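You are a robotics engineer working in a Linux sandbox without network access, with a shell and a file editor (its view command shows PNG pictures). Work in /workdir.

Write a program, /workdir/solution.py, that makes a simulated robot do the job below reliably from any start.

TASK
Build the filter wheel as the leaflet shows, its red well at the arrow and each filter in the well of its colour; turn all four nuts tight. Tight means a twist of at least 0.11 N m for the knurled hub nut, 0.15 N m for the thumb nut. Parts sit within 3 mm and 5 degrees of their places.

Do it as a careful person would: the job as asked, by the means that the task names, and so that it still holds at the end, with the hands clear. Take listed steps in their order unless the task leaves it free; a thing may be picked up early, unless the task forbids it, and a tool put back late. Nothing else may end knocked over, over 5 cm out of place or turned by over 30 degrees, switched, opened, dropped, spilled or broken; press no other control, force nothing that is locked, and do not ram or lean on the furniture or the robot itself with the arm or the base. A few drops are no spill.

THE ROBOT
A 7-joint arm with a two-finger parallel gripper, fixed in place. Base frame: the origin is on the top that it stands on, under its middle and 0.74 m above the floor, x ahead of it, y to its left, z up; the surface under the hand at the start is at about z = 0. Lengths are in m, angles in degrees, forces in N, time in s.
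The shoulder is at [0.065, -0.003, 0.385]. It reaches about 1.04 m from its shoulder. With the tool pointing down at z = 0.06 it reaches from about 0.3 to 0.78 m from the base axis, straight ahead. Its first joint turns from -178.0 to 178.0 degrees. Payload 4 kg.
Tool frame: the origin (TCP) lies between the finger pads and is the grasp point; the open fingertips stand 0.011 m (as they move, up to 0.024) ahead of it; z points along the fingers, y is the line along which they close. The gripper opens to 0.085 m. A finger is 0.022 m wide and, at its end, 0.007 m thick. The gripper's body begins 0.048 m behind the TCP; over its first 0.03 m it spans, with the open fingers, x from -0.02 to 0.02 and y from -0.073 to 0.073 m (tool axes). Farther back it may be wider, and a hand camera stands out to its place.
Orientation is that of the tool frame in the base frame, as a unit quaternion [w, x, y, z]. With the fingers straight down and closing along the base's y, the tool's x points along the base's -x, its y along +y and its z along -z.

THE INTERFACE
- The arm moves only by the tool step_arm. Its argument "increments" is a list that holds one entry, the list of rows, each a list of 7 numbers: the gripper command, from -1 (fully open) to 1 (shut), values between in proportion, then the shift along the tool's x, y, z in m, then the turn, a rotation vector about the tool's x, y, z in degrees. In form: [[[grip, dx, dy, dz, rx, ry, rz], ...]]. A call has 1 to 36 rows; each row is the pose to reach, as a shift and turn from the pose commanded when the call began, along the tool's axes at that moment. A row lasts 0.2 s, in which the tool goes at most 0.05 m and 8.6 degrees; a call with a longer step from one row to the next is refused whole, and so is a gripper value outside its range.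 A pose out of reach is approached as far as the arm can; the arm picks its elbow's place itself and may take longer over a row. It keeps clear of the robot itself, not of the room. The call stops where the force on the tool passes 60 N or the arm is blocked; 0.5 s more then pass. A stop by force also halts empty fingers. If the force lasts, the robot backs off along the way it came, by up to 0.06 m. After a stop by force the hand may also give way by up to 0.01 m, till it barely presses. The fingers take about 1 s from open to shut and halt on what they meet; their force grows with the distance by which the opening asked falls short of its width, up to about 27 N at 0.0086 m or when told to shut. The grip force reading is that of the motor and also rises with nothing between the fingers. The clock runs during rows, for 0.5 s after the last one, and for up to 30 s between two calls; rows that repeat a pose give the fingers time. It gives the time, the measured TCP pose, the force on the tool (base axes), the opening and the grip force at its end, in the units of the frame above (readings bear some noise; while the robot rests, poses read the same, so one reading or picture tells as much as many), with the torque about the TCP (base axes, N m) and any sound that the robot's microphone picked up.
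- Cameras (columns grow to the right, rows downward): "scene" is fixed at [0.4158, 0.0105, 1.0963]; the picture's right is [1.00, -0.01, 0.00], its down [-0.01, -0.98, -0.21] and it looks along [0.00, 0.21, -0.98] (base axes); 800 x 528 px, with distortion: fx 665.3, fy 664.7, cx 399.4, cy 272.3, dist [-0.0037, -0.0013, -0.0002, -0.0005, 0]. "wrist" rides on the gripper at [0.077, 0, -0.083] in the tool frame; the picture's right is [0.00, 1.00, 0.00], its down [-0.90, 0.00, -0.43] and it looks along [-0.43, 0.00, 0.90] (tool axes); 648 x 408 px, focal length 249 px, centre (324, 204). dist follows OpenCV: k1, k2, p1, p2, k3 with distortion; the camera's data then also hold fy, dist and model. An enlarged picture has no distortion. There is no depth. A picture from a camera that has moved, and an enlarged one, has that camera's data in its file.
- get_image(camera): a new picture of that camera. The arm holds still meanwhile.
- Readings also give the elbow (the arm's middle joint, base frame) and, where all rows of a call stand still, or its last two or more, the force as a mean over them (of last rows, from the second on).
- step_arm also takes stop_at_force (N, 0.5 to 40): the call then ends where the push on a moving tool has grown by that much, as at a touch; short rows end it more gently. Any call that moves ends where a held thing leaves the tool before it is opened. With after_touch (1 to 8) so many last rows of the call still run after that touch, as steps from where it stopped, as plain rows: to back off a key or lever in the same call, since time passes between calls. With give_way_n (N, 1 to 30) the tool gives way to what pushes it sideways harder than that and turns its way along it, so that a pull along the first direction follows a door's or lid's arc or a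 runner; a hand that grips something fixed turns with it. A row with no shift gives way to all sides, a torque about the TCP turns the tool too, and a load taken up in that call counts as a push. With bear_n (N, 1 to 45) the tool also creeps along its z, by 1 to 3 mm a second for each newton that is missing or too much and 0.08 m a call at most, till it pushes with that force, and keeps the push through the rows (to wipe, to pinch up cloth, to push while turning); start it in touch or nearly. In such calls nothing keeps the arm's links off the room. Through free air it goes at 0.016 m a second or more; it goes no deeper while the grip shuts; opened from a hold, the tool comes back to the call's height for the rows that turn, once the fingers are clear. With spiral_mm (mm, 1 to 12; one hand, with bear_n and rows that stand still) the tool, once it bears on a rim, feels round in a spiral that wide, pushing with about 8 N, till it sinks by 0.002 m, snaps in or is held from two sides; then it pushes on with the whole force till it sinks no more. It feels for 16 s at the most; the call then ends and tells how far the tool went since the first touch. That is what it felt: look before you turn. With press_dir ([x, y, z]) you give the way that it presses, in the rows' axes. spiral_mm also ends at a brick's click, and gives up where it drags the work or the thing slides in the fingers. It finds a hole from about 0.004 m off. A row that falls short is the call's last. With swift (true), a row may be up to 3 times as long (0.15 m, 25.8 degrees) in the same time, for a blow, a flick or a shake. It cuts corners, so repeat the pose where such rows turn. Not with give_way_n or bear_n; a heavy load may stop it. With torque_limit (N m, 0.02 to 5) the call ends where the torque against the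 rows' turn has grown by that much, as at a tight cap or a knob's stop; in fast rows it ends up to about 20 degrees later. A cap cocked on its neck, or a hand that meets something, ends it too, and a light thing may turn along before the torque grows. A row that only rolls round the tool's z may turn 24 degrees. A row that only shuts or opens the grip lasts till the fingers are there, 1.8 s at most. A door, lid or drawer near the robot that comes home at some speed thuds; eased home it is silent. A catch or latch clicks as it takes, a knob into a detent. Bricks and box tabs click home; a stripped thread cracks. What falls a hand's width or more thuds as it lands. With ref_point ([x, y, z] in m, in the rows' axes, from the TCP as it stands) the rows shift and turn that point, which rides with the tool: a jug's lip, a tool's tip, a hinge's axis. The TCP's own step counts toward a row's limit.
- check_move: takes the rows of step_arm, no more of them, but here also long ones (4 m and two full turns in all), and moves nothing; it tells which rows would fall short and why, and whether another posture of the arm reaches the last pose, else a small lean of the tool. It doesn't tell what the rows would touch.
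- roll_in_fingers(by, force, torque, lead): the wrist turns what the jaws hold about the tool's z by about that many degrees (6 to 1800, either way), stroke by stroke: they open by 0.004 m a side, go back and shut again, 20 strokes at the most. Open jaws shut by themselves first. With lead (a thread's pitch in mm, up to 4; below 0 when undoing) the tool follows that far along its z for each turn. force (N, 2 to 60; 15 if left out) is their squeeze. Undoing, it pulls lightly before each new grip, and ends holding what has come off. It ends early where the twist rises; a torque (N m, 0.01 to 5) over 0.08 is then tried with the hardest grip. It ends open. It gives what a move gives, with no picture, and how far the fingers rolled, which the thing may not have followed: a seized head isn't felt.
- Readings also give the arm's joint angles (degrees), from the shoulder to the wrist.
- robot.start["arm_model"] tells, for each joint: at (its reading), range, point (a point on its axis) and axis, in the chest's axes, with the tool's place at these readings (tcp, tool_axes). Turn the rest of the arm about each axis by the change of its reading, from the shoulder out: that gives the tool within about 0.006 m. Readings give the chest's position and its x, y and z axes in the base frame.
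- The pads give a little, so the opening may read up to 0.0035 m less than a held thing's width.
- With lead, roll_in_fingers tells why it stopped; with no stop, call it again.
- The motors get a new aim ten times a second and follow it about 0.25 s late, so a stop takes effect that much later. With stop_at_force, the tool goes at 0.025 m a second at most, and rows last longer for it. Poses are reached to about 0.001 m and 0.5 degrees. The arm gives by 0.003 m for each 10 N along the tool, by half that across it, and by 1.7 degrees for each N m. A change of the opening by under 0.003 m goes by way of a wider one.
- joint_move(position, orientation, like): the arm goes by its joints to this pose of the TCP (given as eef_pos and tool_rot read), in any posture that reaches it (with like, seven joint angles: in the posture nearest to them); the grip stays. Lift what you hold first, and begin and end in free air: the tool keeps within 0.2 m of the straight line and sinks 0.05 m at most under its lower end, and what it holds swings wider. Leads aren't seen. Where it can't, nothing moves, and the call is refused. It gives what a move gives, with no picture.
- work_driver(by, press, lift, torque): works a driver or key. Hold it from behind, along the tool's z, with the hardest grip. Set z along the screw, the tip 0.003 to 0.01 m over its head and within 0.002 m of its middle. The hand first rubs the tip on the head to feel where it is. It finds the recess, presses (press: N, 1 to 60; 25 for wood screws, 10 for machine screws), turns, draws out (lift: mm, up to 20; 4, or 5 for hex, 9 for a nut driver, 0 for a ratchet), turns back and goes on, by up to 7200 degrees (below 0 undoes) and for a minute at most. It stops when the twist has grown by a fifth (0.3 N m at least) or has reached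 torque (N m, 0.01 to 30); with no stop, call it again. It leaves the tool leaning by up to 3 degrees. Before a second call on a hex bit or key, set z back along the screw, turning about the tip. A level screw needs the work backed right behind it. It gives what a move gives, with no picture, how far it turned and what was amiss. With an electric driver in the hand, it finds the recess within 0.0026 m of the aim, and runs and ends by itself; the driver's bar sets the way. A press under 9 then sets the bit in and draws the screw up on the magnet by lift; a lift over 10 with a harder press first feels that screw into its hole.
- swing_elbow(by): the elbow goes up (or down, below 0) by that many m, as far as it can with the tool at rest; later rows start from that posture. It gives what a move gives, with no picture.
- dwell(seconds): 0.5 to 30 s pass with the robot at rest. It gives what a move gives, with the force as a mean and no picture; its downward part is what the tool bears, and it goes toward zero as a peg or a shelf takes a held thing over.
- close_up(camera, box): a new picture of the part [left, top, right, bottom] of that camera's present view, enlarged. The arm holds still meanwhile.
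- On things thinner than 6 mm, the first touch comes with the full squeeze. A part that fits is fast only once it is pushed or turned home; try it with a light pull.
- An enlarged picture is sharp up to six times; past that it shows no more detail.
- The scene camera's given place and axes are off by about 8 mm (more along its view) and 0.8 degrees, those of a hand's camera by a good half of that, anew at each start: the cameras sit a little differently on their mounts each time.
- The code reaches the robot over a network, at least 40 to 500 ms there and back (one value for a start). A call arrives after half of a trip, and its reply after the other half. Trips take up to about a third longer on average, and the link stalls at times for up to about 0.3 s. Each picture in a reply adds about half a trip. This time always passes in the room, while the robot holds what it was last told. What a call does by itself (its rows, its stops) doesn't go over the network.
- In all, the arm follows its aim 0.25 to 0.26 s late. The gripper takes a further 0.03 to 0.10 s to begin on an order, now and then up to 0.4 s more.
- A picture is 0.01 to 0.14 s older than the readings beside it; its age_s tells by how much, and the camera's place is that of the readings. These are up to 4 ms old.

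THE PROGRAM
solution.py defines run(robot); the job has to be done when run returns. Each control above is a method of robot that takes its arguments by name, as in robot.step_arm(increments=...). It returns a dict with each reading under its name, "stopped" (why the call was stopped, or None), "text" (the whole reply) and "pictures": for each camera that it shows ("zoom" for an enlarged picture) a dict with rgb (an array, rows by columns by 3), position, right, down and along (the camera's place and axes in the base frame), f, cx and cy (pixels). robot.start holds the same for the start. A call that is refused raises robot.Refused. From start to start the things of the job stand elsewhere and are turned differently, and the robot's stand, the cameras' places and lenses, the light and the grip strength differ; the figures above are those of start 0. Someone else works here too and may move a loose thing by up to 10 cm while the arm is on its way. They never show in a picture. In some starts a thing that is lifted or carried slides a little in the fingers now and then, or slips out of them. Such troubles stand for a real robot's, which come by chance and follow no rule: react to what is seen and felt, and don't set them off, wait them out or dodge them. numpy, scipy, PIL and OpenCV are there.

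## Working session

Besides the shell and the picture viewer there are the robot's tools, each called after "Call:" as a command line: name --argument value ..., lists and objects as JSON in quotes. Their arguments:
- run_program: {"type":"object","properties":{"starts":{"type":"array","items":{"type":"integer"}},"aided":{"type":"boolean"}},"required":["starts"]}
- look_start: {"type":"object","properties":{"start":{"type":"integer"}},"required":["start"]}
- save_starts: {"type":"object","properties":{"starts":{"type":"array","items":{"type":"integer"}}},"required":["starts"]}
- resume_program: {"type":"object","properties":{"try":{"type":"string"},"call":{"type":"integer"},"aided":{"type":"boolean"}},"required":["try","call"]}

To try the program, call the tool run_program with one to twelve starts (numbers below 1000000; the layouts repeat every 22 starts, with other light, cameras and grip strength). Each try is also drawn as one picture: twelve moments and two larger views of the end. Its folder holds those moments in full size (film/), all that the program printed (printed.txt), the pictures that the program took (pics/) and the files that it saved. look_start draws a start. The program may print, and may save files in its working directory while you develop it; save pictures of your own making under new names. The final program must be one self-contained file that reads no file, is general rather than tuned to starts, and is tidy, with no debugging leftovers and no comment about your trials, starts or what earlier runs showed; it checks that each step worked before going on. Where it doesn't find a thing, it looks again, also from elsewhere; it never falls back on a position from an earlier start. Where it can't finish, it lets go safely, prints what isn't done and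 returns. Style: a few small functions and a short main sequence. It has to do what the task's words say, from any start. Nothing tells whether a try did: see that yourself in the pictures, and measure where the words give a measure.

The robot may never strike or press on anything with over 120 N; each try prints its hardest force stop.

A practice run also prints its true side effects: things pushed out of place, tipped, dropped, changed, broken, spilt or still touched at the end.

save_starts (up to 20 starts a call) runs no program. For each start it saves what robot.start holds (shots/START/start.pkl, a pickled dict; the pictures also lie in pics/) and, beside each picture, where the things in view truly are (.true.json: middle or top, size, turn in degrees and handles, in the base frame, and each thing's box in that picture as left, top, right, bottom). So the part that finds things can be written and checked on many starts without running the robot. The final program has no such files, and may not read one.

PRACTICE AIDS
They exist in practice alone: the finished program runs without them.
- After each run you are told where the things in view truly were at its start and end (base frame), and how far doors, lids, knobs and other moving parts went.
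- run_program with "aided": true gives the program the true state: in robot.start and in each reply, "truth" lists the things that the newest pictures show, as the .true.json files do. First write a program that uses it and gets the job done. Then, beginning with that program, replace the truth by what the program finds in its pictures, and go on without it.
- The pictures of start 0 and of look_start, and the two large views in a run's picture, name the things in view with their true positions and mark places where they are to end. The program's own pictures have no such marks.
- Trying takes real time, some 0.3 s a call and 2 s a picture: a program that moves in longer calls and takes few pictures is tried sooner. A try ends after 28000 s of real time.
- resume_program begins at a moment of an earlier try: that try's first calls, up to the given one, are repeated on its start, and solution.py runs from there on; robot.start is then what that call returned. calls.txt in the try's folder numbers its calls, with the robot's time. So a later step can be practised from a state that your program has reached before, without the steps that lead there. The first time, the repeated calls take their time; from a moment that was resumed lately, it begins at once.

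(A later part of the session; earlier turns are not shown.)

```bash
cd /workdir && cat src/d_table.py
```

```text
# ------------------------------------------------------------------ the table: what is where, and ways round it

ABOVE_POSTS = 0.088
WORK_AREA, SEARCH_AREA = (0.42, 0.28), (0.72, 0.4)     # how far they extend from the base, along the table and across it
WALL = 0.145    # the hand stays within this far behind the leaflet's foot, which leaves room for the forearm


def solid(point, radius, height, half=(0, 0), yaw=0):
    """An upright block with round corners that stands on the table."""
    return [point[0], point[1], yaw, half[0], half[1], radius, height]


def solids_of(thing):
    if thing.lean:
        radius, height = footprint(thing)
        return [solid(thing.pose, radius, thing.floor + height)]
    found = [solid(thing.pose, radius * MM, thing.floor + top * MM) for radius, _, top in KINDS[thing.kind].body]
    if thing.kind == 'cover':
        middle, small = placed(np.array([COVER_MIDDLE, SENSOR]), thing.pose)
        found += [solid(small, 16.4 * MM, thing.floor + 13.4 * MM),
                  solid(middle, 0, thing.floor + COVER_PLATE, COVER_HALF, thing.pose[2])]
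    return found


def beside(points, solids):
    """How far each point is from each solid, seen from above."""
    offset = points.reshape(-1, 1, 3)[..., :2] - solids[:, :2]
    local = np.stack([(offset * unit(solids[:, 2] + turn)[:, :2]).sum(-1) for turn in (0, 90)], -1)
    excess = np.abs(local) - solids[:, 3:5]
    return np.linalg.norm(np.maximum(excess, 0), axis=-1) + np.minimum(excess.max(-1), 0) - solids[:, 5]


ROBOT = np.array([solid([0.008, 0.05], 0, 0.1, (0.11, 0.172)), solid(SHOULDER, 0.05, 0.45), solid([-0.03, 0.16], 0.04, 1)])


def within(point, pose, middle, half):
    """Whether a point is over a rectangle that is given in the frame of a pose."""
    return np.all(np.abs(turned((point - pose) * [1, 1, 0], -pose[2]) - middle)[:2] < half)


class Table:
    """What is known of the work place."""

    def __init__(self):
        self.base = self.leaflet = None
        self.wheel_turn = 0.0   # by which the mounted wheel's red well is off the arrow
        self.things = []        # the loose parts
        self.fitted = []        # the steps done
        self.fallen_at = None   # where the part that is to be fitted has left the hand
        self.misses = []        # sightings on which the fingers closed and did not find the part

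    def place(self, step):
        return placed(turned(step.place, self.wheel_turn * (step.kind == 'cell')), self.base)

    def model(self):
        """The parts on the base."""
        return [Thing(step.kind, self.place(step) + UP * self.base[2], step.colour, 1, 0, step.seat) for step in self.fitted]

    def on_base(self, point):
        return within(point, self.base, BASE_MIDDLE, BASE_HALF)

    def in_area(self, point, half):
        return within(point, np.r_[self.base[:2], self.leaflet[2]], 0, half)

    def blocks(self, without=None):
        """The base and the parts. Of the thing left out, only a cover's small ring counts."""
        found = [solid(placed(BASE_MIDDLE, self.base), 0, BASE_TOP, BASE_HALF + MM, self.base[2]),
                 solid(self.base, 6.5 * MM, 69.3 * MM)] + [solid(post, 4.5 * MM, 68 * MM) for post in placed(POSTS, self.base)]
        for thing in self.things + self.model():
            found += solids_of(thing) if thing is not without else solids_of(thing)[1:2] * (thing.kind == 'cover')
        return np.array(found)

    def solids(self, gripping=None):
        """All obstacles but the leaflet. Except to grip a thing, the hand keeps out of the space that the model will fill."""
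        space = [solid(self.base, 64 * MM, 72 * MM)] + [solid(post, 12 * MM, 72 * MM) for post in placed(POSTS, self.base)]
        return np.concatenate([ROBOT, self.blocks(gripping)] + [space] * (gripping is None))

    def floors(self, points):
        """The height of the highest broad surface at each point."""
        broad = np.array([block for block in self.blocks() if block[3] + block[5] > 0.03])
        return ((beside(points, broad) < 0) * broad[:, 6]).max(1)

    def possible(self, thing, shifts):
        """Those of the shifts that keep a fallen part near what could bear it, and out of the fitted and the large parts."""
        feet = thing.foot + shifts
        free = feet[:, 2] > -3 * MM if thing.kind in LARGE else np.abs(feet[:, 2] - self.floors(feet) - 4 * MM) < 18 * MM
        for part in self.model() + [other for other in self.things if other.kind in LARGE and other.kind != thing.kind]:
            for *axis, radius, top in solids_of(part):
                if KINDS[thing.kind].rings[-1][0] * MM < radius < 0.03:
                    free &= (apart(feet, axis) > 0.012) | (feet[:, 2] > top - 5 * MM)
        return shifts[free & ((thing.kind != 'cell') | (apart(feet, self.base) > 0.012))]

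    def room(self, points, solids):
        """The least distance from these points to an obstacle."""
        points = points.reshape(-1, 3)
        x, y, z = turned(points - self.leaflet * [1, 1, 0], -self.leaflet[2]).T
        lean = np.radians(BOARD_LEAN)
        board = np.max([np.abs(x) - BOARD_WIDTH / 2, z * np.sin(lean) - y * np.cos(lean), z - 0.26], 0)
        return min(np.maximum(beside(points, solids), points[:, 2:] - solids[:, 6]).min(),
                   (board - np.minimum(z / 8, 0.01)).min(), (WALL - y).min())

    def room_for(self, poses, shape, gripping=None):
        """The same for a shape that rides with the tool, through these poses."""
        points = np.array([pose.point + shape @ pose.axes.T for pose in poses])
        return self.room(points, self.solids(gripping)) if points[..., 2].min() > 0 else -1.0

    def is_loose(self, picture, thing):
        """False for what only looks like a part on the table: a drawing on the leaflet, a bit of the model or of the robot."""
        top = picture.project(thing.foot + UP * footprint(thing)[1])
        return self.in_area(thing.pose, SEARCH_AREA) and not (
            self.on_base(thing.pose) or behind_board(picture, self.leaflet, thing.pose) or beside(thing.foot, ROBOT).min() < 0
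            or any(apart(picture.on_level(top, part.floor + footprint(part)[1]), part.pose) < 0.012 for part in self.model()))

    def update(self, found):
        """Takes new sightings in the place of older ones at the same spots, unless these were much clearer."""
        found = [new for new in distinct(found) if not any(
            covers(old, new) and rank(old) > rank(new) + 0.1 and old.kind != new.kind for old in self.things)]
        self.things = found + [old for old in self.things if not any(
            apart(old.pose, new.pose) < (0.02 if old.kind == new.kind else 0.015) for new in found)]
        return found

    def forget_on_base(self):
        self.things = [thing for thing in self.things if not self.on_base(thing.pose)]

    def candidates(self, kind, colour):
        return sorted((thing for thing in self.things if thing.kind == kind and colour in (None, thing.colour)
                       and sum(apart(thing.pose, other.pose) < 0.008 for other in self.misses) < 2), key=lambda thing: -thing.score)


def route(arm, table, goal):
    """Waypoints to a goal in free air: straight if that is clear, else higher or nearer to the robot."""
    shape = arm.shape()
    here, there = arm.polar, goal.polar
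    options = [[goal]]
    for height in (max(here[2], there[2]), ABOVE_POSTS + 0.05, 0.2, 0.32):
        options.append([arm.aim.at_height(height), goal.at_height(height), goal])
        for radius in (0.45, 0.33):
            inner = [Pose.from_polar(radius, end[1], height, np.clip(end[3], -150, 150), 0) for end in (here, there)]
            options += [inner + [goal], [arm.aim.at_height(height)] + inner + [goal.at_height(height), goal]]
    wanted = min(0.012, table.room_for([arm.pose, goal], shape) - 2 * MM)
    for waypoints in options:
        poses = arm.steps(waypoints, 0.015)
        turning_back = next((i for i, pose in enumerate(poses) if pose.in_reach()), 0)
        if all(pose.in_reach() for pose in poses[turning_back:]) and table.room_for(poses, shape) > wanted:
            return waypoints
    return None


def travel(arm, table, goal):
    waypoints = route(arm, table, goal)
    if waypoints is None:
        raise Setback('no clear way there')
    arm.move(*waypoints)


def first_possible(arm, table, plans):
    """Of (cost, poses) pairs, the cheapest whose poses the arm can get to and run through; and the way there."""
    for _, poses in sorted(plans, key=lambda plan: plan[0])[:40]:
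        waypoints = route(arm, table, poses[0])
        if waypoints and arm.can_follow(waypoints + poses[1:]):
            return poses, waypoints
    raise Setback('the arm finds no way to get there')


def viewpoint(point, heading, tilt, distance, off_centre=12):
    """The tool pose that has a point this far from the camera, a little above the picture's middle."""
    sight = Pose(point, heading, tilt - CAMERA_PITCH + off_centre).axes[:, 2]
    return Pose(point - distance * sight - Pose(point, heading, tilt).axes @ CAMERA, heading, tilt)


def aim_camera(arm, table, point, distance, heading=None):
    """Brings the hand camera over a point, with the tool as upright and as near to this heading as it can be."""
    if arm.wrist_flipped():
        park(arm, -20)
        arm.take_usual_posture()
        park(arm, -20)
    azimuth, shape, plans = bearing(point - SHOULDER), hand_points(FULL_OPENING), []
    for turn in range(-150, 151, 30):
        for tilt in (0, -12, 12, -24, 24, -36, 36, 48):
            for extra in (0, 0.05):
                pose = viewpoint(point, azimuth + turn, tilt, distance + extra)
                if pose.point[2] > 0.07 and pose.in_reach() and table.room_for([pose], shape) > 0.02:
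                    swing = abs(turn - wrap((azimuth if heading is None else heading) - azimuth))
                    plans.append((abs(tilt) + swing / 10 + extra * 200, [pose]))
    if not arm.held:
        arm.opening = FULL_OPENING
    arm.move(*first_possible(arm, table, plans)[1])
    arm.raise_elbow()


def park(arm, azimuth):
    """Draws the hand up and in, and swings it to this azimuth."""
    radius, here, height, turn, _ = arm.polar
    turn = np.clip(turn, -150, 150)
    arm.go_toward([[min(radius, 0.6), here, max(height, 0.22), turn, 0], [0.36, here, 0.3, turn, 0], [0.36, azimuth, 0.3, 0, 0]], 0.04)


def loose_parts(table, picture, middle, half, sought):
    """The upright parts in a square of the table; and the sought kind however it lies, unless it stands in the middle."""
    things = distinct(thing for thing in find_parts(picture, middle, half) if table.is_loose(picture, thing))
    if sought and sought.kind not in LARGE and not any(
            is_like(thing, sought) and thing.score > 0.5 and apart(thing.pose, middle) < 0.02 for thing in things):
        spots = likely_spots(picture, middle, half, colours_of(sought), [thing for thing in things if thing.score > 0.65])
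        guesses = [Thing(sought.kind, spot, sought.colour, 0, 90, floor) for spot, floor in zip(spots, table.floors(spots))]
        guesses = [guess for guess in guesses if table.is_loose(picture, guess)][:6]
        tumbled = [resting_pose([picture], guess, rests(guess.kind), table.possible(guess, around(13))) for guess in guesses]
        things += [thing for thing in tumbled if thing.score > 0.45]
    return things


def survey(arm, table, sought=None):
    """Looks for loose parts with the scene camera, tile by tile."""
    if sought:
        park(arm, -85)
    tiles = [(left, top, left + 300, top + 198) for top in (0, 165, 330) for left in (0, 250, 500)]
    table.update([thing for tile in tiles for thing in loose_parts(table, arm.scene_picture(tile), table.base, 0.68, sought)])


def glance(arm, table, point, half, sought):
    """Looks for loose parts round a point with the hand camera."""
    return table.update(loose_parts(table, arm.wrist_picture(), point, half, sought))


def other_side(arm):
    """A heading well away from the present one, within the wrist's range."""
    return arm.polar[1] + arm.polar[3] - np.copysign(140, arm.polar[3])


def measure_base(arm, table, heading):
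    """Looks at the base from over its spindle, and updates its pose and the wheel's turn."""
    for height in (0.15, 0.24, 0.3):
        travel(arm, table, Pose(table.base * [1, 1, 0] + UP * height, heading))
        picture = arm.wrist_picture(BASE_VIEW)
        pose = refine_base(picture, table.base)
        if pose is None:
            rough = find_base(picture, table.base, 0.3, table.base[2])
            pose = None if rough is None else refine_base(picture, rough)
        if pose is not None:
            moved, table.base = apart(pose, table.base), pose
            if moved < 0.01:
                break
    else:
        raise Setback('the base is not where it was')
    table.wheel_turn = wheel_turn(picture, table.base)


def search_aloft(arm, table, sought):
    """Looks from two sides for a part that rests on others: a small one on the model, a large one where it fell."""
    large, pictures, found = sought.kind in LARGE, [], []
    if large and table.fallen_at is None:
        return
    middle = (table.fallen_at if large else table.base) * [1, 1, 0]
    if not large:
        measure_base(arm, table, bearing(table.base - SHOULDER))
    for _ in range(2):
        aim_camera(arm, table, middle + UP * WHEEL_SEAT, 0.27, other_side(arm))
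        pictures.append(arm.wrist_picture())
    for spot in middle + turned(combinations(span(0, 0.08, 0.04), span(0, 0.08, 0.04), 0), table.base[2]):
        guess = Thing(sought.kind, spot, sought.colour, 0, 90, 0.035 if large else table.floors(spot)[0] + 4 * MM)
        leans = (0, 20, 40) if large else {30, 60, *rests(guess.kind)}
        found.append(resting_pose(pictures, guess, leans, table.possible(guess, around(24, 36))))
    found = distinct(thing for thing in found if thing.score > 0.4)
    log('  aloft', [(thing.foot.round(3), thing.lean, round(float(thing.score), 2)) for thing in found])
    table.things += found[:3]


def get_bearings(arm, table):
    """Finds the base and the leaflet, and calibrates both cameras on the base."""
    for azimuth in (-85, -45, -120):
        park(arm, azimuth)
        overview = arm.scene_picture()
        rough = find_base(overview, SHOULDER + [0.3, 0.1, 0], 0.7)
        if rough is not None:
            leaflet, score = find_leaflet(overview, rough)
            if score > 0.5:
                break
    else:
        raise Setback('the base or the leaflet is not in sight')
    table.base, table.leaflet = rough, leaflet
    survey(arm, table)
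    azimuth, pictures = bearing(rough - SHOULDER), []
    for turn, tilt, distance, aside in ((0, 0, 0.33, 0), (0, 28, 0.27, 0), (-120, 0, 0.25, 0.04), (-40, 0, 0.22, -0.04),
                                        (110, 0, 0.23, 0.04), (0, -20, 0.27, 0)):
        pose = viewpoint(table.base * [1, 1, 0] + aside * unit(azimuth + turn + 90), azimuth + turn, tilt, distance, 8)
        if pose.in_reach() and route(arm, table, pose):
            travel(arm, table, pose)
            pictures.append(arm.wrist_picture(BASE_VIEW))
            if len(pictures) == 1:
                seen = find_base(pictures[0], table.base, 0.3)
                if seen is None:
                    raise Setback('the hand camera does not see the base')
                table.base = seen
    arm.mount, table.base, arm.level, agreement = calibrate(pictures, table.base)
    arm.note(arm.reply)
    log('calibration', arm.mount * 1e3, table.base, arm.level, agreement, len(pictures))
    if agreement < 0.7:
        raise Setback('the views of the base disagree')
    arm.scene_shift = (table.base - rough) * [1, 1, 0]
    table.leaflet = leaflet + arm.scene_shift
    for thing in table.things:
        thing.pose = thing.pose + arm.scene_shift
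```

```bash
cd /workdir && cat src/e_task.py
```

```text
# ------------------------------------------------------------------ picking up and setting down

SPARE_OPENING = 10 * MM
TILTS = (0, -8, 10, -16, 20, -24, 30, -30, -36, -42, 40, 48, 54)


def grip_width(thing, heading):
    """A tumbled part is gripped by its round side, by its ends, or askew."""
    kind, endwise = KINDS[thing.kind], abs(thing.axes[:, 2] @ unit(heading + 90)) * (thing.kind not in LARGE)
    return (kind.grip[0] * np.sqrt(max(1 - endwise ** 2, 0)) + (kind.height + 1) * endwise) * MM


def righting(thing, heading, tilt):
    """The change of tilt that takes a part so gripped to its next rest on the way to upright; 0 if there is none."""
    if thing.kind in LARGE:
        turn = -tilt * (thing.lean > 0)
    elif thing.lean == 180:
        turn = 90 if tilt < 0 else -90
    else:
        along = np.cos(np.radians(heading - thing.pose[2]))
        turn = thing.lean * np.sign(along) * (abs(along) > 0.99)
    return turn if min(TILTS) <= tilt + turn <= max(TILTS) else 0


def grasp_pose(thing, heading, tilt):
    """The tool pose whose pads meet the part's sides, with the fingertips just clear of what lies below."""
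    sine, cosine, along = np.sin(np.radians(tilt)), np.cos(np.radians(tilt)), Pose(UP, heading, tilt).axes[:, 2]
    if thing.lean % 180:
        depth = (thing.middle[2] - thing.floor - 1.5 * MM - 11 * MM * abs(sine)) / cosine
        tips = thing.middle + (3 * MM if thing.kind in LARGE else min(depth, 5 * MM)) * along
    else:
        clear = 1.3 if thing.lean else 3 if tilt and thing.kind == 'cell' else KINDS[thing.kind].grip[1]
        tips = thing.foot + MM * (clear * UP + 11 * (abs(sine) * UP + sine * cosine * unit(heading)))
    return Pose(tips - tip_ahead(grip_width(thing, heading)) * along, heading, tilt)


def grasp_room(table, thing, pose):
    """The room in mm that the hand has on its way down to a grip, and as it closes."""
    sweep, width = [above(pose, height) for height in (0.06, 0.04, 0.02, 0.01, 0)], grip_width(thing, pose.heading)
    if not all(step.in_reach() for step in sweep):
        return -np.inf
    return min(table.room_for(sweep, hand_points(width + SPARE_OPENING), thing),
               table.room_for([pose], hand_points(width), thing)) / MM


def grasp_poses(thing):
    """Grips to choose from, each with a cost for being rough: askew, shallow, or with the part off the middle of the pads."""
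    if thing.lean and thing.kind in LARGE:
        for turn in range(0, 360, 20):
            along, across, _ = thing.lean * unit(turn)
            if abs(across) < 16:
                yield 4 * abs(across), grasp_pose(thing, thing.pose[2] + turn, -along)
        return
    azimuth = bearing(thing.pose - SHOULDER)
    for tilt in TILTS:
        if thing.lean % 180:
            headings = thing.pose[2] + np.arange(4) * 90
        else:
            headings = span(azimuth, 150 if tilt == 0 else 120 if thing.lean or thing.floor else 60, 10)
        grips = [(0, grasp_pose(thing, heading, tilt)) for heading in headings]
        if tilt in (0, -16, 20, 40) and thing.kind not in LARGE:
            grips += [(45, grasp_pose(thing, heading, tilt).shifted(shift * MM * unit(heading)))
                      for heading in thing.pose[2] + np.arange(20) * 18 for shift in (-6, 0, 6)]
        yield from grips
        if thing.floor:
            yield from ((roughness + 12, pose.shifted(3 * MM * UP)) for roughness, pose in grips)


def grasp_plans(table, thing, tried):
    """Ways to grip a part, with their costs.

    Best is one with room to spare and not tried before: upright for an upright part, else one that can right it.
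    """
    plans = []
    for roughness, pose in grasp_poses(thing):
        final_turn = wrap(pose.heading - thing.pose[2] + table.base[2] - bearing(table.base - SHOULDER))
        room = grasp_room(table, thing, pose)
        if room < -2 or thing.kind in KEYED and not (pose.tilt or thing.floor) and abs(final_turn) > 140:
            continue
        change = righting(thing, pose.heading, pose.tilt)
        if change and thing.kind not in LARGE:
            cost = abs(pose.tilt + change / 2 - 9) + 5 * (pose.tilt > 0) - 60
        else:
            cost = 30 * (pose.tilt != 0) + abs(pose.tilt) / 2
        repeats = sum(abs(wrap(2 * (pose.heading - heading))) < 50 for heading in tried)
        cost += roughness + abs(pose.polar[3]) / 30 + 15 * repeats - 8 * min(room, 3) - min(room, 12)
        plans.append((cost, [above(pose, 0.06), pose]))
    return plans


def enlarged(arm, kind, foot):
    half = 0.075 if kind in KEYED else (KINDS[kind].radius + 10) * MM
    return arm.wrist_zoom(foot + UP * KINDS[kind].height * MM, half)


def inspect(arm, kind, foot, yaw, sideways=3.2):
    """Takes an enlarged picture of a part, and compares it with the place where it should be."""
    seen = sight(enlarged(arm, kind, foot), kind, foot, yaw, sideways)
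    log('  sight', kind, np.array([seen.ahead, seen.aside, seen.turn, seen.pitch]), seen.score)
    return seen


def measure_aloft(arm, table, thing):
    """Corrects the pose of a part that may rest on anything and lean any way, from two enlarged pictures."""
    pictures = [arm.wrist_zoom(thing.middle, 0.04)]
    aim_camera(arm, table, thing.middle, 0.19, other_side(arm))
    pictures.append(arm.wrist_zoom(thing.middle, 0.04))
    leans = (0, 12, 19, 26, 33, 40, 47) if thing.kind in LARGE else {*range(10, 90, 10), *rests(thing.kind)}
    rest = resting_pose(pictures, thing, leans, table.possible(thing, around(12, 24)))
    thing.pose, thing.lean, thing.floor = rest.pose, rest.lean, rest.floor * (rest.floor > 2.5 * MM)
    return rest.score > (0.45 if colours_of(thing)[0] in ('white', 'black') else 0.6)


def measure(arm, table, thing):
    """Corrects a part's pose from close by. Tells whether the pictures show the part."""
    small = thing.kind not in LARGE
    if table.floors(ring(thing.foot, footprint(thing)[0] + 2 * MM)[0]).any() if small else table.fallen_at is not None:
        if not measure_aloft(arm, table, thing):
            return False
        if thing.floor or thing.lean % 180:
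            return True
    picture = enlarged(arm, thing.kind, thing.foot)
    if small:
        rest = resting_pose([picture], thing, rests(thing.kind), around(9))
        thing.pose, thing.lean = rest.pose, rest.lean
        if thing.kind == 'hub nut' and not thing.lean and shows_lead_in(picture, thing):
            thing.lean = 180
        if thing.lean:
            return rest.score > 0.4
    seen = sight(picture, thing.kind, thing.foot, thing.pose[2])
    log('  sight', thing.kind, np.array([seen.ahead, seen.aside, seen.turn, seen.pitch]), seen.score)
    thing.pose = thing.pose + seen.change
    return seen.score > 0.3


def confirm(arm, table, guess):
    """Looks at a sighting from close by. Gives the part with its exact pose, or None if it isn't there."""
    plans = grasp_plans(table, guess, ())
    heading = min(plans, key=lambda plan: plan[0])[1][1].heading if plans else None
    try:
        aim_camera(arm, table, guess.foot + UP * footprint(guess)[1], 0.23 if guess.kind in KEYED else 0.19, heading)
    finally:
        table.things.remove(guess)
    seen = table.update([replace(guess)]) if guess.floor else glance(arm, table, guess.pose, 0.16, guess)
    for thing in sorted(seen, key=lambda thing: apart(thing.pose, guess.pose)):
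        if is_like(thing, guess) and apart(thing.pose, guess.pose) < 0.03:
            table.things.remove(thing)
            if measure(arm, table, thing):
                if thing.kind == 'hub nut' and thing.lean == 90 and abs(wrap(thing.pose[2] - guess.pose[2])) > 90:
                    thing.pose[2] += 180    # its ends look alike, so the top is where it was put
                log('located', thing.kind, thing.colour, (guess.pose - thing.pose) * [1e3, 1e3, 1], thing.pose * [1e3, 1e3, 1], thing.score, 'lean', thing.lean, 'floor', thing.floor, true_state(arm, thing))
                table.forget_on_base()
                table.things.append(thing)
                return thing
    log('NOT THERE', guess)
    return None


def looks(arm, table, sought):
    """Ever wider searches, one after each yield: round the hand, on other things, by the scene camera, patch by patch."""
    def look_at(patch):
        aim_camera(arm, table, patch, 0.34)
        glance(arm, table, patch, 0.24, sought)

    yield
    azimuth = bearing(table.base - SHOULDER)
    rows = ((0.3, (35, 70, 100, 0, -35)), (0.14, (-20, 40)), (0.55, (-35, -12, 10, 35, 55, 78)), (0.78, (10, -5, -25)))
    patches = [partial(look_at, Pose.from_polar(radius, azimuth + side, 0, 0, 0).point) for radius, sides in rows for side in sides]
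    overall = [partial(search, arm, table, sought) for search in (search_aloft, survey)]
    for search in [partial(look_at, arm.pose.point * [1, 1, 0])] + overall + patches + overall:
        log('SEARCH', search.func.__name__, search.args[0] if len(search.args) == 1 else '')
        try:
            search()
        except Setback:
            continue
        yield


def locate(arm, table, sought):
    """Finds a loose part and measures its pose from close by."""
    for _ in looks(arm, table, sought):
        for _ in range(4):
            for guess in table.candidates(sought.kind, sought.colour)[:1]:
                try:
                    thing = confirm(arm, table, guess)
                except Setback as trouble:
                    log('CANNOT LOOK', guess, trouble)
                    continue
                if thing:
                    return thing
    if not table.misses:
        raise Unfinished('it is nowhere to be found')
    table.misses.clear()
    raise Setback('it was not found')


def inspect_held(arm):
    return inspect(arm, arm.held.thing.kind, arm.foot(), arm.pose.heading + arm.held.yaw, 0.8)


def still_held(arm):
    return abs(arm.width - arm.held.width) < 3 * MM


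def holding(arm, thing, pose):
    """Describes the part that the fingers have just closed on. One gripped askew has turned to fit them."""
    turn, width = righting(thing, pose.heading, pose.tilt), grip_width(thing, pose.heading) - MM
    righted = replace(thing, lean=0 if thing.kind in LARGE else thing.lean - abs(turn))
    offset = (thing.middle - arm.pose.point) @ arm.axes * [1, 0, 1]
    offset -= (righted.middle - righted.foot) @ Pose(UP, 0, pose.tilt + turn).axes
    yaw = 180 * (turn < 0) if turn else thing.pose[2] - arm.pose.heading
    if thing.lean % 180 and not turn and 9 * MM < arm.width < width:
        width = arm.width
    return Held(righted, offset, yaw, pose.tilt + turn, width)


def pick(arm, table, thing, tried):
    """Grips a part and lifts it."""
    arm.opening = KINDS[thing.kind].grip[0] * MM + SPARE_OPENING
    (start, pose), waypoints = first_possible(arm, table, grasp_plans(table, thing, tried))
    arm.opening = grip_width(thing, pose.heading) + SPARE_OPENING
    arm.move(*waypoints, above(pose, 0.03 if thing.lean else footprint(thing)[1] + (10 - KINDS[thing.kind].grip[1]) * MM))
    if not (thing.lean or thing.floor or inspect(arm, thing.kind, thing.foot, thing.pose[2]).agrees(2.5)):
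        raise Setback('it is no longer where it was seen')
    tried.append(pose.heading)
    touched = arm.feel(pose, 5, 4 * MM)
    if touched and arm.pose.point[2] > pose.point[2] + (6 if thing.floor else 2) * MM:
        raise Setback('the fingers met something')
    if np.linalg.norm(arm.pose.point - pose.point) > 1.2 * MM and not (touched and thing.floor):
        arm.move(pose)
    arm.set_fingers(0)
    arm.held = holding(arm, thing, pose)
    log('picked', pose.polar, 'err', (arm.pose.point - pose.point) * 1e3, 'width', arm.width, 'to', arm.held.tilt, arm.held.thing.lean, 'off', arm.held.offset * 1e3, 'room', grasp_room(table, thing, pose))
    if not (thing.lean or thing.floor or pose.tilt) and abs(arm.held.offset[0]) < 3 * MM:
        arm.held.mark = inspect_held(arm)
    if not still_held(arm):
        table.misses.append(thing)
    if not still_held(arm) or arm.held.mark and not arm.held.mark.agrees(4):
        arm.held = None
        raise Setback('the fingers missed it')
    tried.pop()
    table.things.remove(thing)
    table.fallen_at = None
    arm.move(start)
    if thing.floor:
        arm.withdraw(0.16)


def can_right(table, thing):
    """Whether the hand has room for a grip that takes a tumbled part nearer to upright."""
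    return any(righting(thing, heading, tilt) and grasp_room(table, thing, grasp_pose(thing, heading, tilt)) > 6
               for heading, tilt in ((thing.pose[2], -36), (thing.pose[2] + 180, 54)))


def free_spots(table, wanted, radius):
    """Spots for a part of this radius that the upright tool reaches, with their costs: roomy and near is best."""
    spots = [Pose.from_polar(distance, azimuth, 0, 0, 0).point for distance in np.arange(0.33, 0.7, 0.03)
             for azimuth in span(bearing(table.base - SHOULDER), 80, 4)]
    solids = table.solids()
    rooms = [(table.room(spot, solids) - radius, spot) for spot in spots if table.in_area(spot, WORK_AREA)]
    return sorted(((apart(spot, wanted) - 12 * min(room, 0.025), spot) for room, spot in rooms if room > 4 * MM),
                  key=lambda pair: pair[0])


def set_down(arm, table):
    """Puts the held part on a free spot where it is handy for the next grip, and lets go."""
    held, shape, plans = arm.held, arm.shape(), []
    wanted = (arm.foot() + table.base) / 2 if held.tilt > 0 and not held.thing.lean else arm.foot()
    lift = MM - min((shape - held.offset) @ Pose(UP, 0, held.tilt).axes[2])
    for cost, spot in free_spots(table, wanted, max(footprint(held.thing)[0], 0.015)):
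        for turn in span(0, 120 if held.thing.lean or abs(held.tilt) > 30 else 30, 30):
            pose = held.pose_for(spot + UP * lift, bearing(spot - SHOULDER) + turn)
            after = replace(held.thing, pose=spot + UP * (pose.heading + held.yaw), floor=0)
            if pose.in_reach() and above(pose, 0.05).in_reach():
                room = table.room_for([pose], shape)
                if room > 4 * MM and (not after.lean or can_right(table, after)):
                    plans.append((cost - 12 * min(room, 0.025) + abs(turn) / 1000, [above(pose, 0.05), pose]))
        if len(plans) > 60:
            break
    (start, pose), waypoints = first_possible(arm, table, plans)
    arm.move(*waypoints, above(pose, 0.015))
    touched = arm.feel(pose.shifted(-8 * MM * UP), 4, 1.5 * MM)
    log('set down', pose.polar, touched, arm.foot(), 'lift', lift)
    let_go(arm, table)
    arm.move(start)


def let_go(arm, table):
    """Opens the fingers, and notes that the part is now loose below them."""
    held, pose = arm.held, np.r_[arm.foot()[:2], arm.pose.heading + arm.held.yaw]
    table.things.append(replace(held.thing, pose=pose, score=1.2, floor=0))
    arm.held = None
    arm.set_fingers(held.width + SPARE_OPENING)


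def fetch(arm, table, step, tried):
    """Gets a part upright into the upright hand; a tumbled or far one takes several grips."""
    for _ in range(6):
        pick(arm, table, locate(arm, table, step), tried)
        if arm.held.mark:
            return
        set_down(arm, table)
    raise Setback('no upright grip')


# ------------------------------------------------------------------ building

@dataclass(frozen=True, eq=False)
class Step:
    """One part's way into the model, in the base's frame."""
    kind: str
    place: np.ndarray
    entry: float            # the height of its foot where it meets the post or the well
    stop: float             # where it comes to rest by itself
    seat: float             # where it is in the end
    colour: str = None
    torque: float = 0.0     # N m, the twist at which a nut is tight

    @property
    def name(self):
        return f'{self.colour} {self.kind}' if self.colour else self.kind


def leaflet_steps():
    spindle, spindle_top, post_top = np.zeros(3), 69.3 * MM, 68 * MM
    return [Step('bush', spindle, spindle_top, BASE_TOP, BASE_TOP),
            Step('wheel', spindle, spindle_top, WHEEL_SEAT, WHEEL_SEAT),
            *(Step('cell', well_place(colour), 37.5 * MM, 31 * MM, 31 * MM, colour) for colour in CELL_COLOURS),
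            Step('disc', spindle, spindle_top, 46 * MM, 46 * MM),
            Step('hub nut', spindle, spindle_top, 65.5 * MM, 59.5 * MM, torque=0.11),
            *(Step('spacer', post, post_top, BASE_TOP, BASE_TOP) for post in POSTS),
            Step('cover', spindle, 71.5 * MM, 53.4 * MM, 53.4 * MM),
            *(Step('thumb nut', post, post_top, 64 * MM, 57.5 * MM, torque=0.15) for post in POSTS)]


def placing_heading(arm, table, step):
    """A keyed part sets the heading; else the fingers close round the wheel, clear of the neighbours."""
    azimuth = bearing(table.place(step) - SHOULDER)
    if step.kind in KEYED:
        return table.base[2] - arm.held.yaw
    if step.kind in ('cell', 'spacer'):
        outward = bearing(table.place(step) - table.base)
        return outward if abs(wrap(outward - azimuth)) < 90 else outward + 180
    return azimuth


def check_grip(arm):
    """Makes sure that the part sits in the fingers as it was gripped, and notes its exact yaw."""
    if not still_held(arm):
        raise Setback('it slipped out of the fingers')
    seen, mark = inspect_held(arm), arm.held.mark
    if not seen.agrees(5) or abs(seen.ahead - mark.ahead) > 1.0 or abs(seen.pitch - mark.pitch) > 2.5:
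        raise Setback('it slid in the fingers')
    arm.held.yaw += seen.turn


def lower_onto(arm, step):
    """Lowers the held part by feel till it rests. Tells whether that is as deep as it should go.

    The loose wheel tips under a cell, so a cell is lowered to its depth and not pressed home.
    """
    lowest = step.stop - (0.8 if step.kind == 'cell' else 4) * MM
    legs = ((max(step.entry - 6 * MM, lowest), 5, MM), (step.stop + 4 * MM, 7, 3 * MM), (lowest, 5, MM))
    for attempt in range(3):
        if attempt:
            arm.work_in()
        touched = any(arm.feel(arm.aim.shifted(UP * (height - arm.foot()[2])), force, pace)
                      for height, force, pace in legs if arm.foot()[2] > height + MM)
        log('  touch', touched, (arm.foot()[2] - step.stop) * 1e3, arm.reply['contact_force'])
        if not still_held(arm):
            raise Setback('it slipped out of the fingers')
        gap = (arm.foot()[2] - step.stop) / MM
        if gap < (1.6 if step.torque else 2.5):
            return step.kind == 'cell' or (touched or arm.reply['contact_force'][2] > 4) and gap > (-3.5 if step.torque else -9)
    return False


def tighten(arm, step):
    """Runs a nut down its thread till the twist rises past the step's torque, then makes sure with harder strokes."""
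    rolled = 0
    for _ in range(6):
        reply = arm.note(arm.order('roll_in_fingers', by=1800, torque=1.4 * step.torque, lead=1.0))
        rolled += reply['fingers rolled']
        log('  roll', reply['fingers rolled'], reply['stopped'], arm.pose.point, arm.polar[3], reply.get('sound'))
        if reply['stopped']:
            break
    if 'torque asked' not in (reply['stopped'] or '') or rolled < 0.6 * 360 * (step.stop - step.seat) / MM:
        raise Unfinished('the nut did not run down and come tight')
    for _ in range(3):
        reply = arm.note(arm.order('roll_in_fingers', by=45, torque=2 * step.torque, lead=1.0))
        log('  more', reply['fingers rolled'], reply['stopped'], reply.get('sound'), test_torque(arm, step))


def is_seated(arm, table, step):
    """Whether the hand camera shows the part in its place, from where it is or from a second side."""
    if inspect(arm, step.kind, table.place(step) + UP * step.seat, table.base[2]).agrees(3):
        return True
    measure_base(arm, table, other_side(arm))
    foot = table.place(step) + UP * step.seat
    aim_camera(arm, table, foot, 0.22, arm.pose.heading)
    return inspect(arm, step.kind, foot, table.base[2] + table.wheel_turn * (step.kind == 'wheel')).agrees(3.5)


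def put_in(arm, table, step):
    """Takes the held part to its place, seats it and lets go."""
    for _ in range(2):
        measure_base(arm, table, placing_heading(arm, table, step))
        if step.kind in CLAMPS and abs(table.wheel_turn) > 3.5:
            raise Setback('the wheel has turned')
        arm.move(arm.held.pose_for(table.place(step) + UP * ABOVE_POSTS, placing_heading(arm, table, step)))
        check_grip(arm)
        arm.move(arm.held.pose_for(table.place(step) + UP * (step.entry + 4 * MM), placing_heading(arm, table, step)))
        log('  over', (arm.foot() - table.place(step))[:2] * 1e3, wrap(arm.pose.heading - placing_heading(arm, table, step)))
        if lower_onto(arm, step):
            break
        arm.withdraw(0.14)
    else:
        raise Setback('it does not go in')
    arm.held, table.fallen_at = None, table.place(step)
    if step.torque:
        tighten(arm, step)
    arm.set_fingers((KINDS[step.kind].grip[0] + 6) * MM)
    arm.withdraw(0.14)
    if not (step.torque or is_seated(arm, table, step)):
        raise Setback('it is not in its place')


def true_wheel(arm, table):
    """Turns the mounted wheel till its red well is at the arrow: by its hub, or by the red cell once the disc is on."""
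    clamped = any(step.kind in CLAMPS for step in table.fitted)
    step = next(step for step in table.fitted if step.name == ('red cell' if clamped else 'wheel'))
    arm.opening = opening = (KINDS[step.kind].grip[0] + 6) * MM
    for _ in range(3):
        heading = placing_heading(arm, table, step) if clamped else bearing(table.base - SHOULDER)
        measure_base(arm, table, heading)
        if abs(table.wheel_turn) < 1.6:
            return
        pose = grasp_pose(Thing(step.kind, table.place(step), step.colour, 1, 0, step.seat), heading, 0)
        spindle = table.base * [1, 1, 0]
        arm.move(above(pose, 0.06), above(pose, 0.02))
        if not arm.feel(pose, 5, 3 * MM):
            arm.set_fingers(0)
            for turn in np.linspace(0, -table.wheel_turn, 2 + int(abs(table.wheel_turn) // 10))[1:]:
                arm.move(Pose(spindle + turned(pose.point - spindle, turn), heading + turn), step=3 * MM)
            arm.set_fingers(opening)
        arm.withdraw(0.14)


def recover(arm, table):
    """Brings the hand back up into free air, empty."""
    if arm.held:
        arm.set_fingers(0)
        if not still_held(arm):
            table.fallen_at = arm.foot()
            let_go(arm, table)
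    elif arm.pose.point[2] < 0.1:
        arm.set_fingers(max(arm.width + 6 * MM, arm.opening))
    if arm.pose.point[2] < 0.1 or abs(arm.polar[3]) > 160:
        arm.withdraw(0.12)
    if arm.held:
        set_down(arm, table)


def carry_out(arm, table, step):
    tried = []
    for _ in range(12):
        try:
            recover(arm, table)
            if step.kind in CLAMPS and table.fallen_at is None:
                true_wheel(arm, table)
            fetch(arm, table, step, tried)
            put_in(arm, table, step)
            table.fitted.append(step)
            table.fallen_at, table.misses = None, []
            log('DONE', step.name, arm.reply['t'], clock())
            return
        except Setback as trouble:
            print(f'{step.name}: {trouble}', arm.reply['t'], arm.pose.point, arm.width)
            if DEBUG:
                arm.scene_picture()
                arm.wrist_picture((0, 0, 648, 408))
    raise Unfinished('it failed again and again')


def run(robot):
    arm, table, steps = Arm(robot), Table(), leaflet_steps()
    try:
        get_bearings(arm, table)
        while steps:
            carry_out(arm, table, steps[0])
            steps.pop(0)
        print('The filter wheel is built.')
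    except (Setback, Unfinished) as trouble:
        print(f'Stopped at the {steps[0].name}: {trouble}. Not done:', ', '.join(step.name for step in steps))
    try:
        recover(arm, table)
        if DEBUG:
            measure_base(arm, table, arm.polar[1])
        park(arm, -20)
    except Setback as trouble:
        print(f'The hand could not be parked: {trouble}.')
```

```bash
cd /workdir && grep -n "^def part_edges" src/b_vision.py && sed -n 215,325p src/b_vision.py; cat rp.py; cat ed.py; cat u7.py; cat dev.py; ls runs | tail -30
```

```text
209:def part_edges(kind):
        edges += [ring(SENSOR * [1, 1, 0] + UP * 13.4 * MM, radius * MM) for radius in (16.4, 12.7)]
    return joined(edges)


def silhouette(edge, eye, foot, top, outer=True):
    """The outline of a wall along an anticlockwise edge: its foot (mm) where it faces the eye, else its top."""
    points, directions = edge
    facing = ((np.cross(directions, UP) * (eye - points)).sum(1) > 0) == outer
    return np.stack([points + UP * MM * np.where(facing, foot, top)[:, None], directions])


def close_edges(kind, eye):
    """The edges that a part shows to an eye close by, both in its own frame."""
    if kind == 'spacer':
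        return joined(ring(UP * KINDS[kind].height * MM, radius * MM) for radius in (7.5, 4.4))
    if kind == 'cover':
        tubes = ((np.zeros(3), (21.4, 16.4), 18.4), (SENSOR * [1, 1, 0], (16.4, 12.7), 13.4))
        return joined([silhouette(polygon(COVER_CORNERS, 30), eye, 0, 5.8)]
                      + [silhouette(ring(centre, radius * MM), eye, 6.5, top, radius == radii[0])
                         for centre, radii, top in tubes for radius in radii])
    return part_edges(kind)


def flank_edges(picture, point, radius, height):
    """The two sides of an upright cylinder as this picture sees them."""
    across = radius * unit(bearing(picture.position - point) + 90)
    return joined(line(point + side, point + side + UP * height, 12) for side in (across, -across))


def wheel_yaw(picture, foot):
    """The wheel's yaw, from the colours of the rings round its wells."""
    tints = {'red': (2, -1, -1), 'yellow': (1, 1, -2), 'green': (-1, 2, -1), 'blue': (-1.5, -0.5, 2), 'purple': (1, -2, 1)}
    points = joined(ring(well_place(colour) + UP * (foot[2] + 9.3 * MM), 17.4 * MM, 16) for colour in tints)[0]
    wanted = np.repeat(list(tints.values()), 16, 0)
    return best_of(lambda poses: (picture.sample(placed(points, poses)) * wanted).sum((1, 2)),
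                   [foot[0]], [foot[1]], np.arange(-180, 180, 1.5))[0][2]


def face_colour(picture, thing):
    """The colour of an upright part or a leaning large one; None if the picture doesn't show it all round."""
    radius, height = np.array(KINDS[thing.kind].face) * MM
    face = ring(thing.foot - thing.middle + UP * height, radius)[0] @ thing.axes.T + thing.middle
    return colour_name(picture.sample(face), table_colour(picture, thing.foot)) if picture.shows(face).all() else None


def examine(picture, name, point, score):
    """Checks a ring pattern against the rest of that kind's looks. Gives the Thing, or None."""
    kind, pose = KINDS[name], point.copy()
    colour = face_colour(picture, Thing(name, point, None, score))
    if colour not in kind.colours:
        return None
    if name == 'wheel':
        pose[2] = wheel_yaw(picture, point)
    if name in KEYED:
        yaws = span(pose[2], 3 if name == 'wheel' else 180, 1)
        pose, score = best_of(lambda poses: picture.edge_score(*edges_at(part_edges(name), poses)),
                              [point[0]], [point[1]], yaws)
    if name == 'cell':
        score -= 0.4 * max(0, *(picture.edge_score(*ring(point + UP * 12 * MM, bore * MM)) for bore in (3.7, 7)))
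    if name == 'spacer':
        score = 0.7 * score + 0.3 * picture.edge_score(*flank_edges(picture, point, 8 * MM, 30 * MM))
    if name == 'thumb nut' and colour == 'white':
        rim = ring(point + UP * 9 * MM, 11.5 * MM)[0]
        rim = rim[np.argsort(apart(rim, picture.position))[:10]]
        if colour_name(picture.sample(rim), table_colour(picture, point)) not in ('yellow', 'orange'):
            return None
    return Thing(name, pose, colour, float(score))


def ground_grid(picture, middle, half):
    """Points 1 mm apart on what the picture shows of a square of the table."""
    corners = picture.on_level(np.array([[0, 0], [0, 1], [1, 0], [1, 1]]) * picture.rgb.shape[1::-1], 0.01)
    low = np.maximum(corners.min(0)[:2], middle[:2] - half)
    high = np.maximum(np.minimum(corners.max(0)[:2], middle[:2] + half), low + 0.03)
    x, y = np.meshgrid(np.arange(low[0], high[0], MM), np.arange(low[1], high[1], MM))
    return np.dstack([x, y, 0 * x])


def edges_from_above(picture, grid):
    """The edge tensor of the picture as laid on a level grid."""
    smooth = cv2.GaussianBlur(picture.rgb, (0, 0), 0.4 * MM / picture.pixel_size(grid.mean((0, 1))))
    return edge_tensor(picture.sample(grid, smooth), 0.6)


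def find_parts(picture, middle, half):
    """All that looks like an upright part within a square of the table."""
    ground, tensors, things = ground_grid(picture, middle, half), {}, []
    for name, kind in KINDS.items():
        rings, score = kind.rings, 0
        for radius, z in rings:
            if z not in tensors:
                tensors[z] = edges_from_above(picture, ground + UP * z * MM)
            for plane, kernel in zip(cv2.split(tensors[z]), ring_kernels(radius * MM, MM)):
                score = score + cv2.filter2D(plane, -1, kernel, borderType=cv2.BORDER_CONSTANT) / len(rings)
        peaks = (score > 0.3) & (score == cv2.dilate(score, np.ones((15, 15))))
        things += [examine(picture, name, point, value) for point, value in zip(ground[peaks], score[peaks])]
    return [thing for thing in things if thing and thing.score > 0.33]


def body_of(kind):
    """A large part's hub, or a small part's cylinders, with their ends counted from its middle."""
    body = np.array(KINDS[kind].body[-(kind in LARGE):]) * MM
    return body - body[0, 1:].mean() * np.array([0, 1, 1])


def footprint(thing):
    """Radius and height of an upright cylinder round the part."""
    radius, height = KINDS[thing.kind].radius * MM, KINDS[thing.kind].height * MM
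    sine, cosine = np.sin(np.radians(thing.lean)), abs(np.cos(np.radians(thing.lean)))
    return np.hypot(radius, height / 2 * (thing.lean % 180 > 0)), height * cosine + 2 * radius * sine

exec(open('/workdir/dev.py').read())
import json,re
from PIL import Image
def load(run):
    d=glob.glob(f'/workdir/runs/{run}')[0]
    l=[x for x in open(d+'/log.txt') if 'calibration' in x][-1].split('calibration')[1]
    v=[float(x) for x in re.findall(r'-?\d+\.?\d*(?:e-?\d+)?',l)]
    mount=np.array(v[:6])*1e-3; base=np.array(v[6:9]); level=v[9]
    F=sorted(glob.glob(d+'/pics/*_zoom.png'))
    def P(i):
        raw=json.load(open(F[i][:-3]+'json')); raw['rgb']=np.array(Image.open(F[i]).convert('RGB'))
        if raw['position'][2]>0.8: return Picture(raw,np.array(raw['position']))
        p=Picture(raw,np.array(raw['position'])-UP*level,mount)
        c,s=np.cos(np.radians(25.5)),np.sin(np.radians(25.5))
        p.tool=p.given[1]@np.array([[0,-c,-s],[1,0,0],[0,-s,c]]).T
        p.tcp=p.given[0]-p.tool@np.array([0.0769,0,-0.083])
        return p
    P.n=len(F); P.base=base; P.F=F; P.d=d
    return P
def draw(p,edges,k=2,matched=None):
    im=cv2.resize(np.uint8(p.rgb),None,fx=k,fy=k,interpolation=cv2.INTER_CUBIC)
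    for i,q in enumerate(p.project(edges[0])):
        cv2.circle(im,tuple(np.int32(np.clip((q+0.5)*k*4-2,-1e5,1e5)).tolist()),4,(0,255,0) if matched is None or matched[i] else (255,0,255),-1,cv2.LINE_AA,2)
    return im
def show(ims,cols,name='a'):
    ims=list(ims)
    while len(ims)%cols: ims.append(0*ims[0])
    Image.fromarray(np.vstack([np.hstack(ims[i:i+cols]) for i in range(0,len(ims),cols)])).save(f'/workdir/v/{name}.png')
def sub(path, old, new, count=1):
    s=open(path).read()
    assert s.count(old)>=1, (path, old[:60])
    assert count!=1 or s.count(old)==1, (path, old[:60], s.count(old))
    open(path,'w').write(s.replace(old,new))
def between(path, start, end, new):
    s=open(path).read()
    i=s.index(start); j=s.index(end,i) if end else len(s)
    open(path,'w').write(s[:i]+new+s[j:])
A,B,C,D,E,Z=[f'/workdir/src/{n}.py' for n in 'a_model b_vision c_arm d_table e_task z_debug'.split()]
exec(open('rp.py').read())
log=lambda *a:None
def rim(picture,nut,radius,z,reach=1.5):
    return best_of(lambda poses: picture.edge_score(*edges_at(ring(UP*z*MM, radius * MM), poses)),
                       span(nut[0], reach * MM, 0.1 * MM), span(nut[1], reach * MM, 0.1 * MM), [0])[1]
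rows=[]
for d in sorted(glob.glob('runs/01[6-9]_*')+glob.glob('runs/02[0-4]_*')):
    if not os.path.exists(d+'/log.txt'): continue
    L=[l for l in open(d+'/log.txt') if 'located thumb nut' in l]
    if not L: continue
    try: P=load(os.path.basename(d))
    except Exception as e: continue
    for l in L:
        m=re.search(r'lean (\S+)',l); lean=float(m.group(1)) if m else 0
        if lean%180 or re.search(r'floor 0\.0[1-9]',l): continue
        i=int(re.match(r'\[\d+/(\d+)',l).group(1)); xy=np.array([float(x) for x in re.findall(r'\[([^\]]*)\]',l)[2].split()])*[1e-3,1e-3,0]
        p=P(i); rows.append((round(float(rim(p,xy,7.6,13,2.5)),2),lean,d[5:],i))
rows.sort(); print(len(rows)); print(rows[-34:]); print([r for r in rows[:-34] if r[1]])
print([(r[0],r[2][:3]+r[2][-3:],r[3]) for r in rows[-75:-34]])
P=load('024_start241')
for i,xy in ((109,[0.5509,0.0652,0]),(119,[0.5735,0.3661,0]),(79,[0.6035,0.1292,0]),(87,[0.8978,0.0832,0])):
    print(i,[(r,round(float(rim(P(i),np.array(xy),r,13,2.5)),2)) for r in (3.9,4.4,7.0,7.2,7.4,7.6,7.8,8.0,8.2)])
import pickle,glob,time,sys,os
exec(''.join(open(f).read() for f in sorted(glob.glob('/workdir/src/[a-e]_*.py'))))
np.set_printoptions(precision=4,suppress=True,linewidth=200)
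def Rq(q): return Rotation.from_quat([q[1],q[2],q[3],q[0]]).as_matrix()
def pic(s,m=np.zeros(6)):
    if s['tag'] in('tile','scene2'): return Picture(s,s['position'])
    return Picture(s,np.array(s['eef'])+Rq(s['rot'])@[0.0769,0,-0.083],m)
NAME={'bronze bush':'bush','filter wheel':'wheel','filter cell':'cell','clamp disc':'disc','knurled hub nut':'hub nut','spacer sleeve':'spacer','wheel cover':'cover','thumb nut':'thumb nut','wheel base':'base','leaflet':'leaflet','magnifying glass':'leaflet'}
def truths(S):
    out=[]
    for t in S[0]['all']:
        c=np.array(t['centre']); k=NAME[t['name']]
        if k=='cover': c=c+turned([0,-0.009,0],t['yaw'])
        if k=='base': c=c+turned([0,-0.0016,0],t['yaw'])
        if not any(k==o[0] and apart(c,o[1])<0.005 for o in out): out.append((k,np.array([c[0],c[1],t['yaw']])))
    return out
RUNS=sorted(glob.glob('/workdir/runs/00[89]_*/shots.pkl'))
def log(*a): print(*a)
017_start211
017_start212
018_start104
019_start100
019_start104
020_start100
020_start104
021_start220
021_start221
021_start222
021_start223
021_start224
021_start225
021_start226
021_start227
021_start228
021_start229
021_start230
021_start231
022_start232
022_start233
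022_start234
023_start235
023_start236
023_start237
023_start238
024_start239
024_start240
024_start241
024_start242
```

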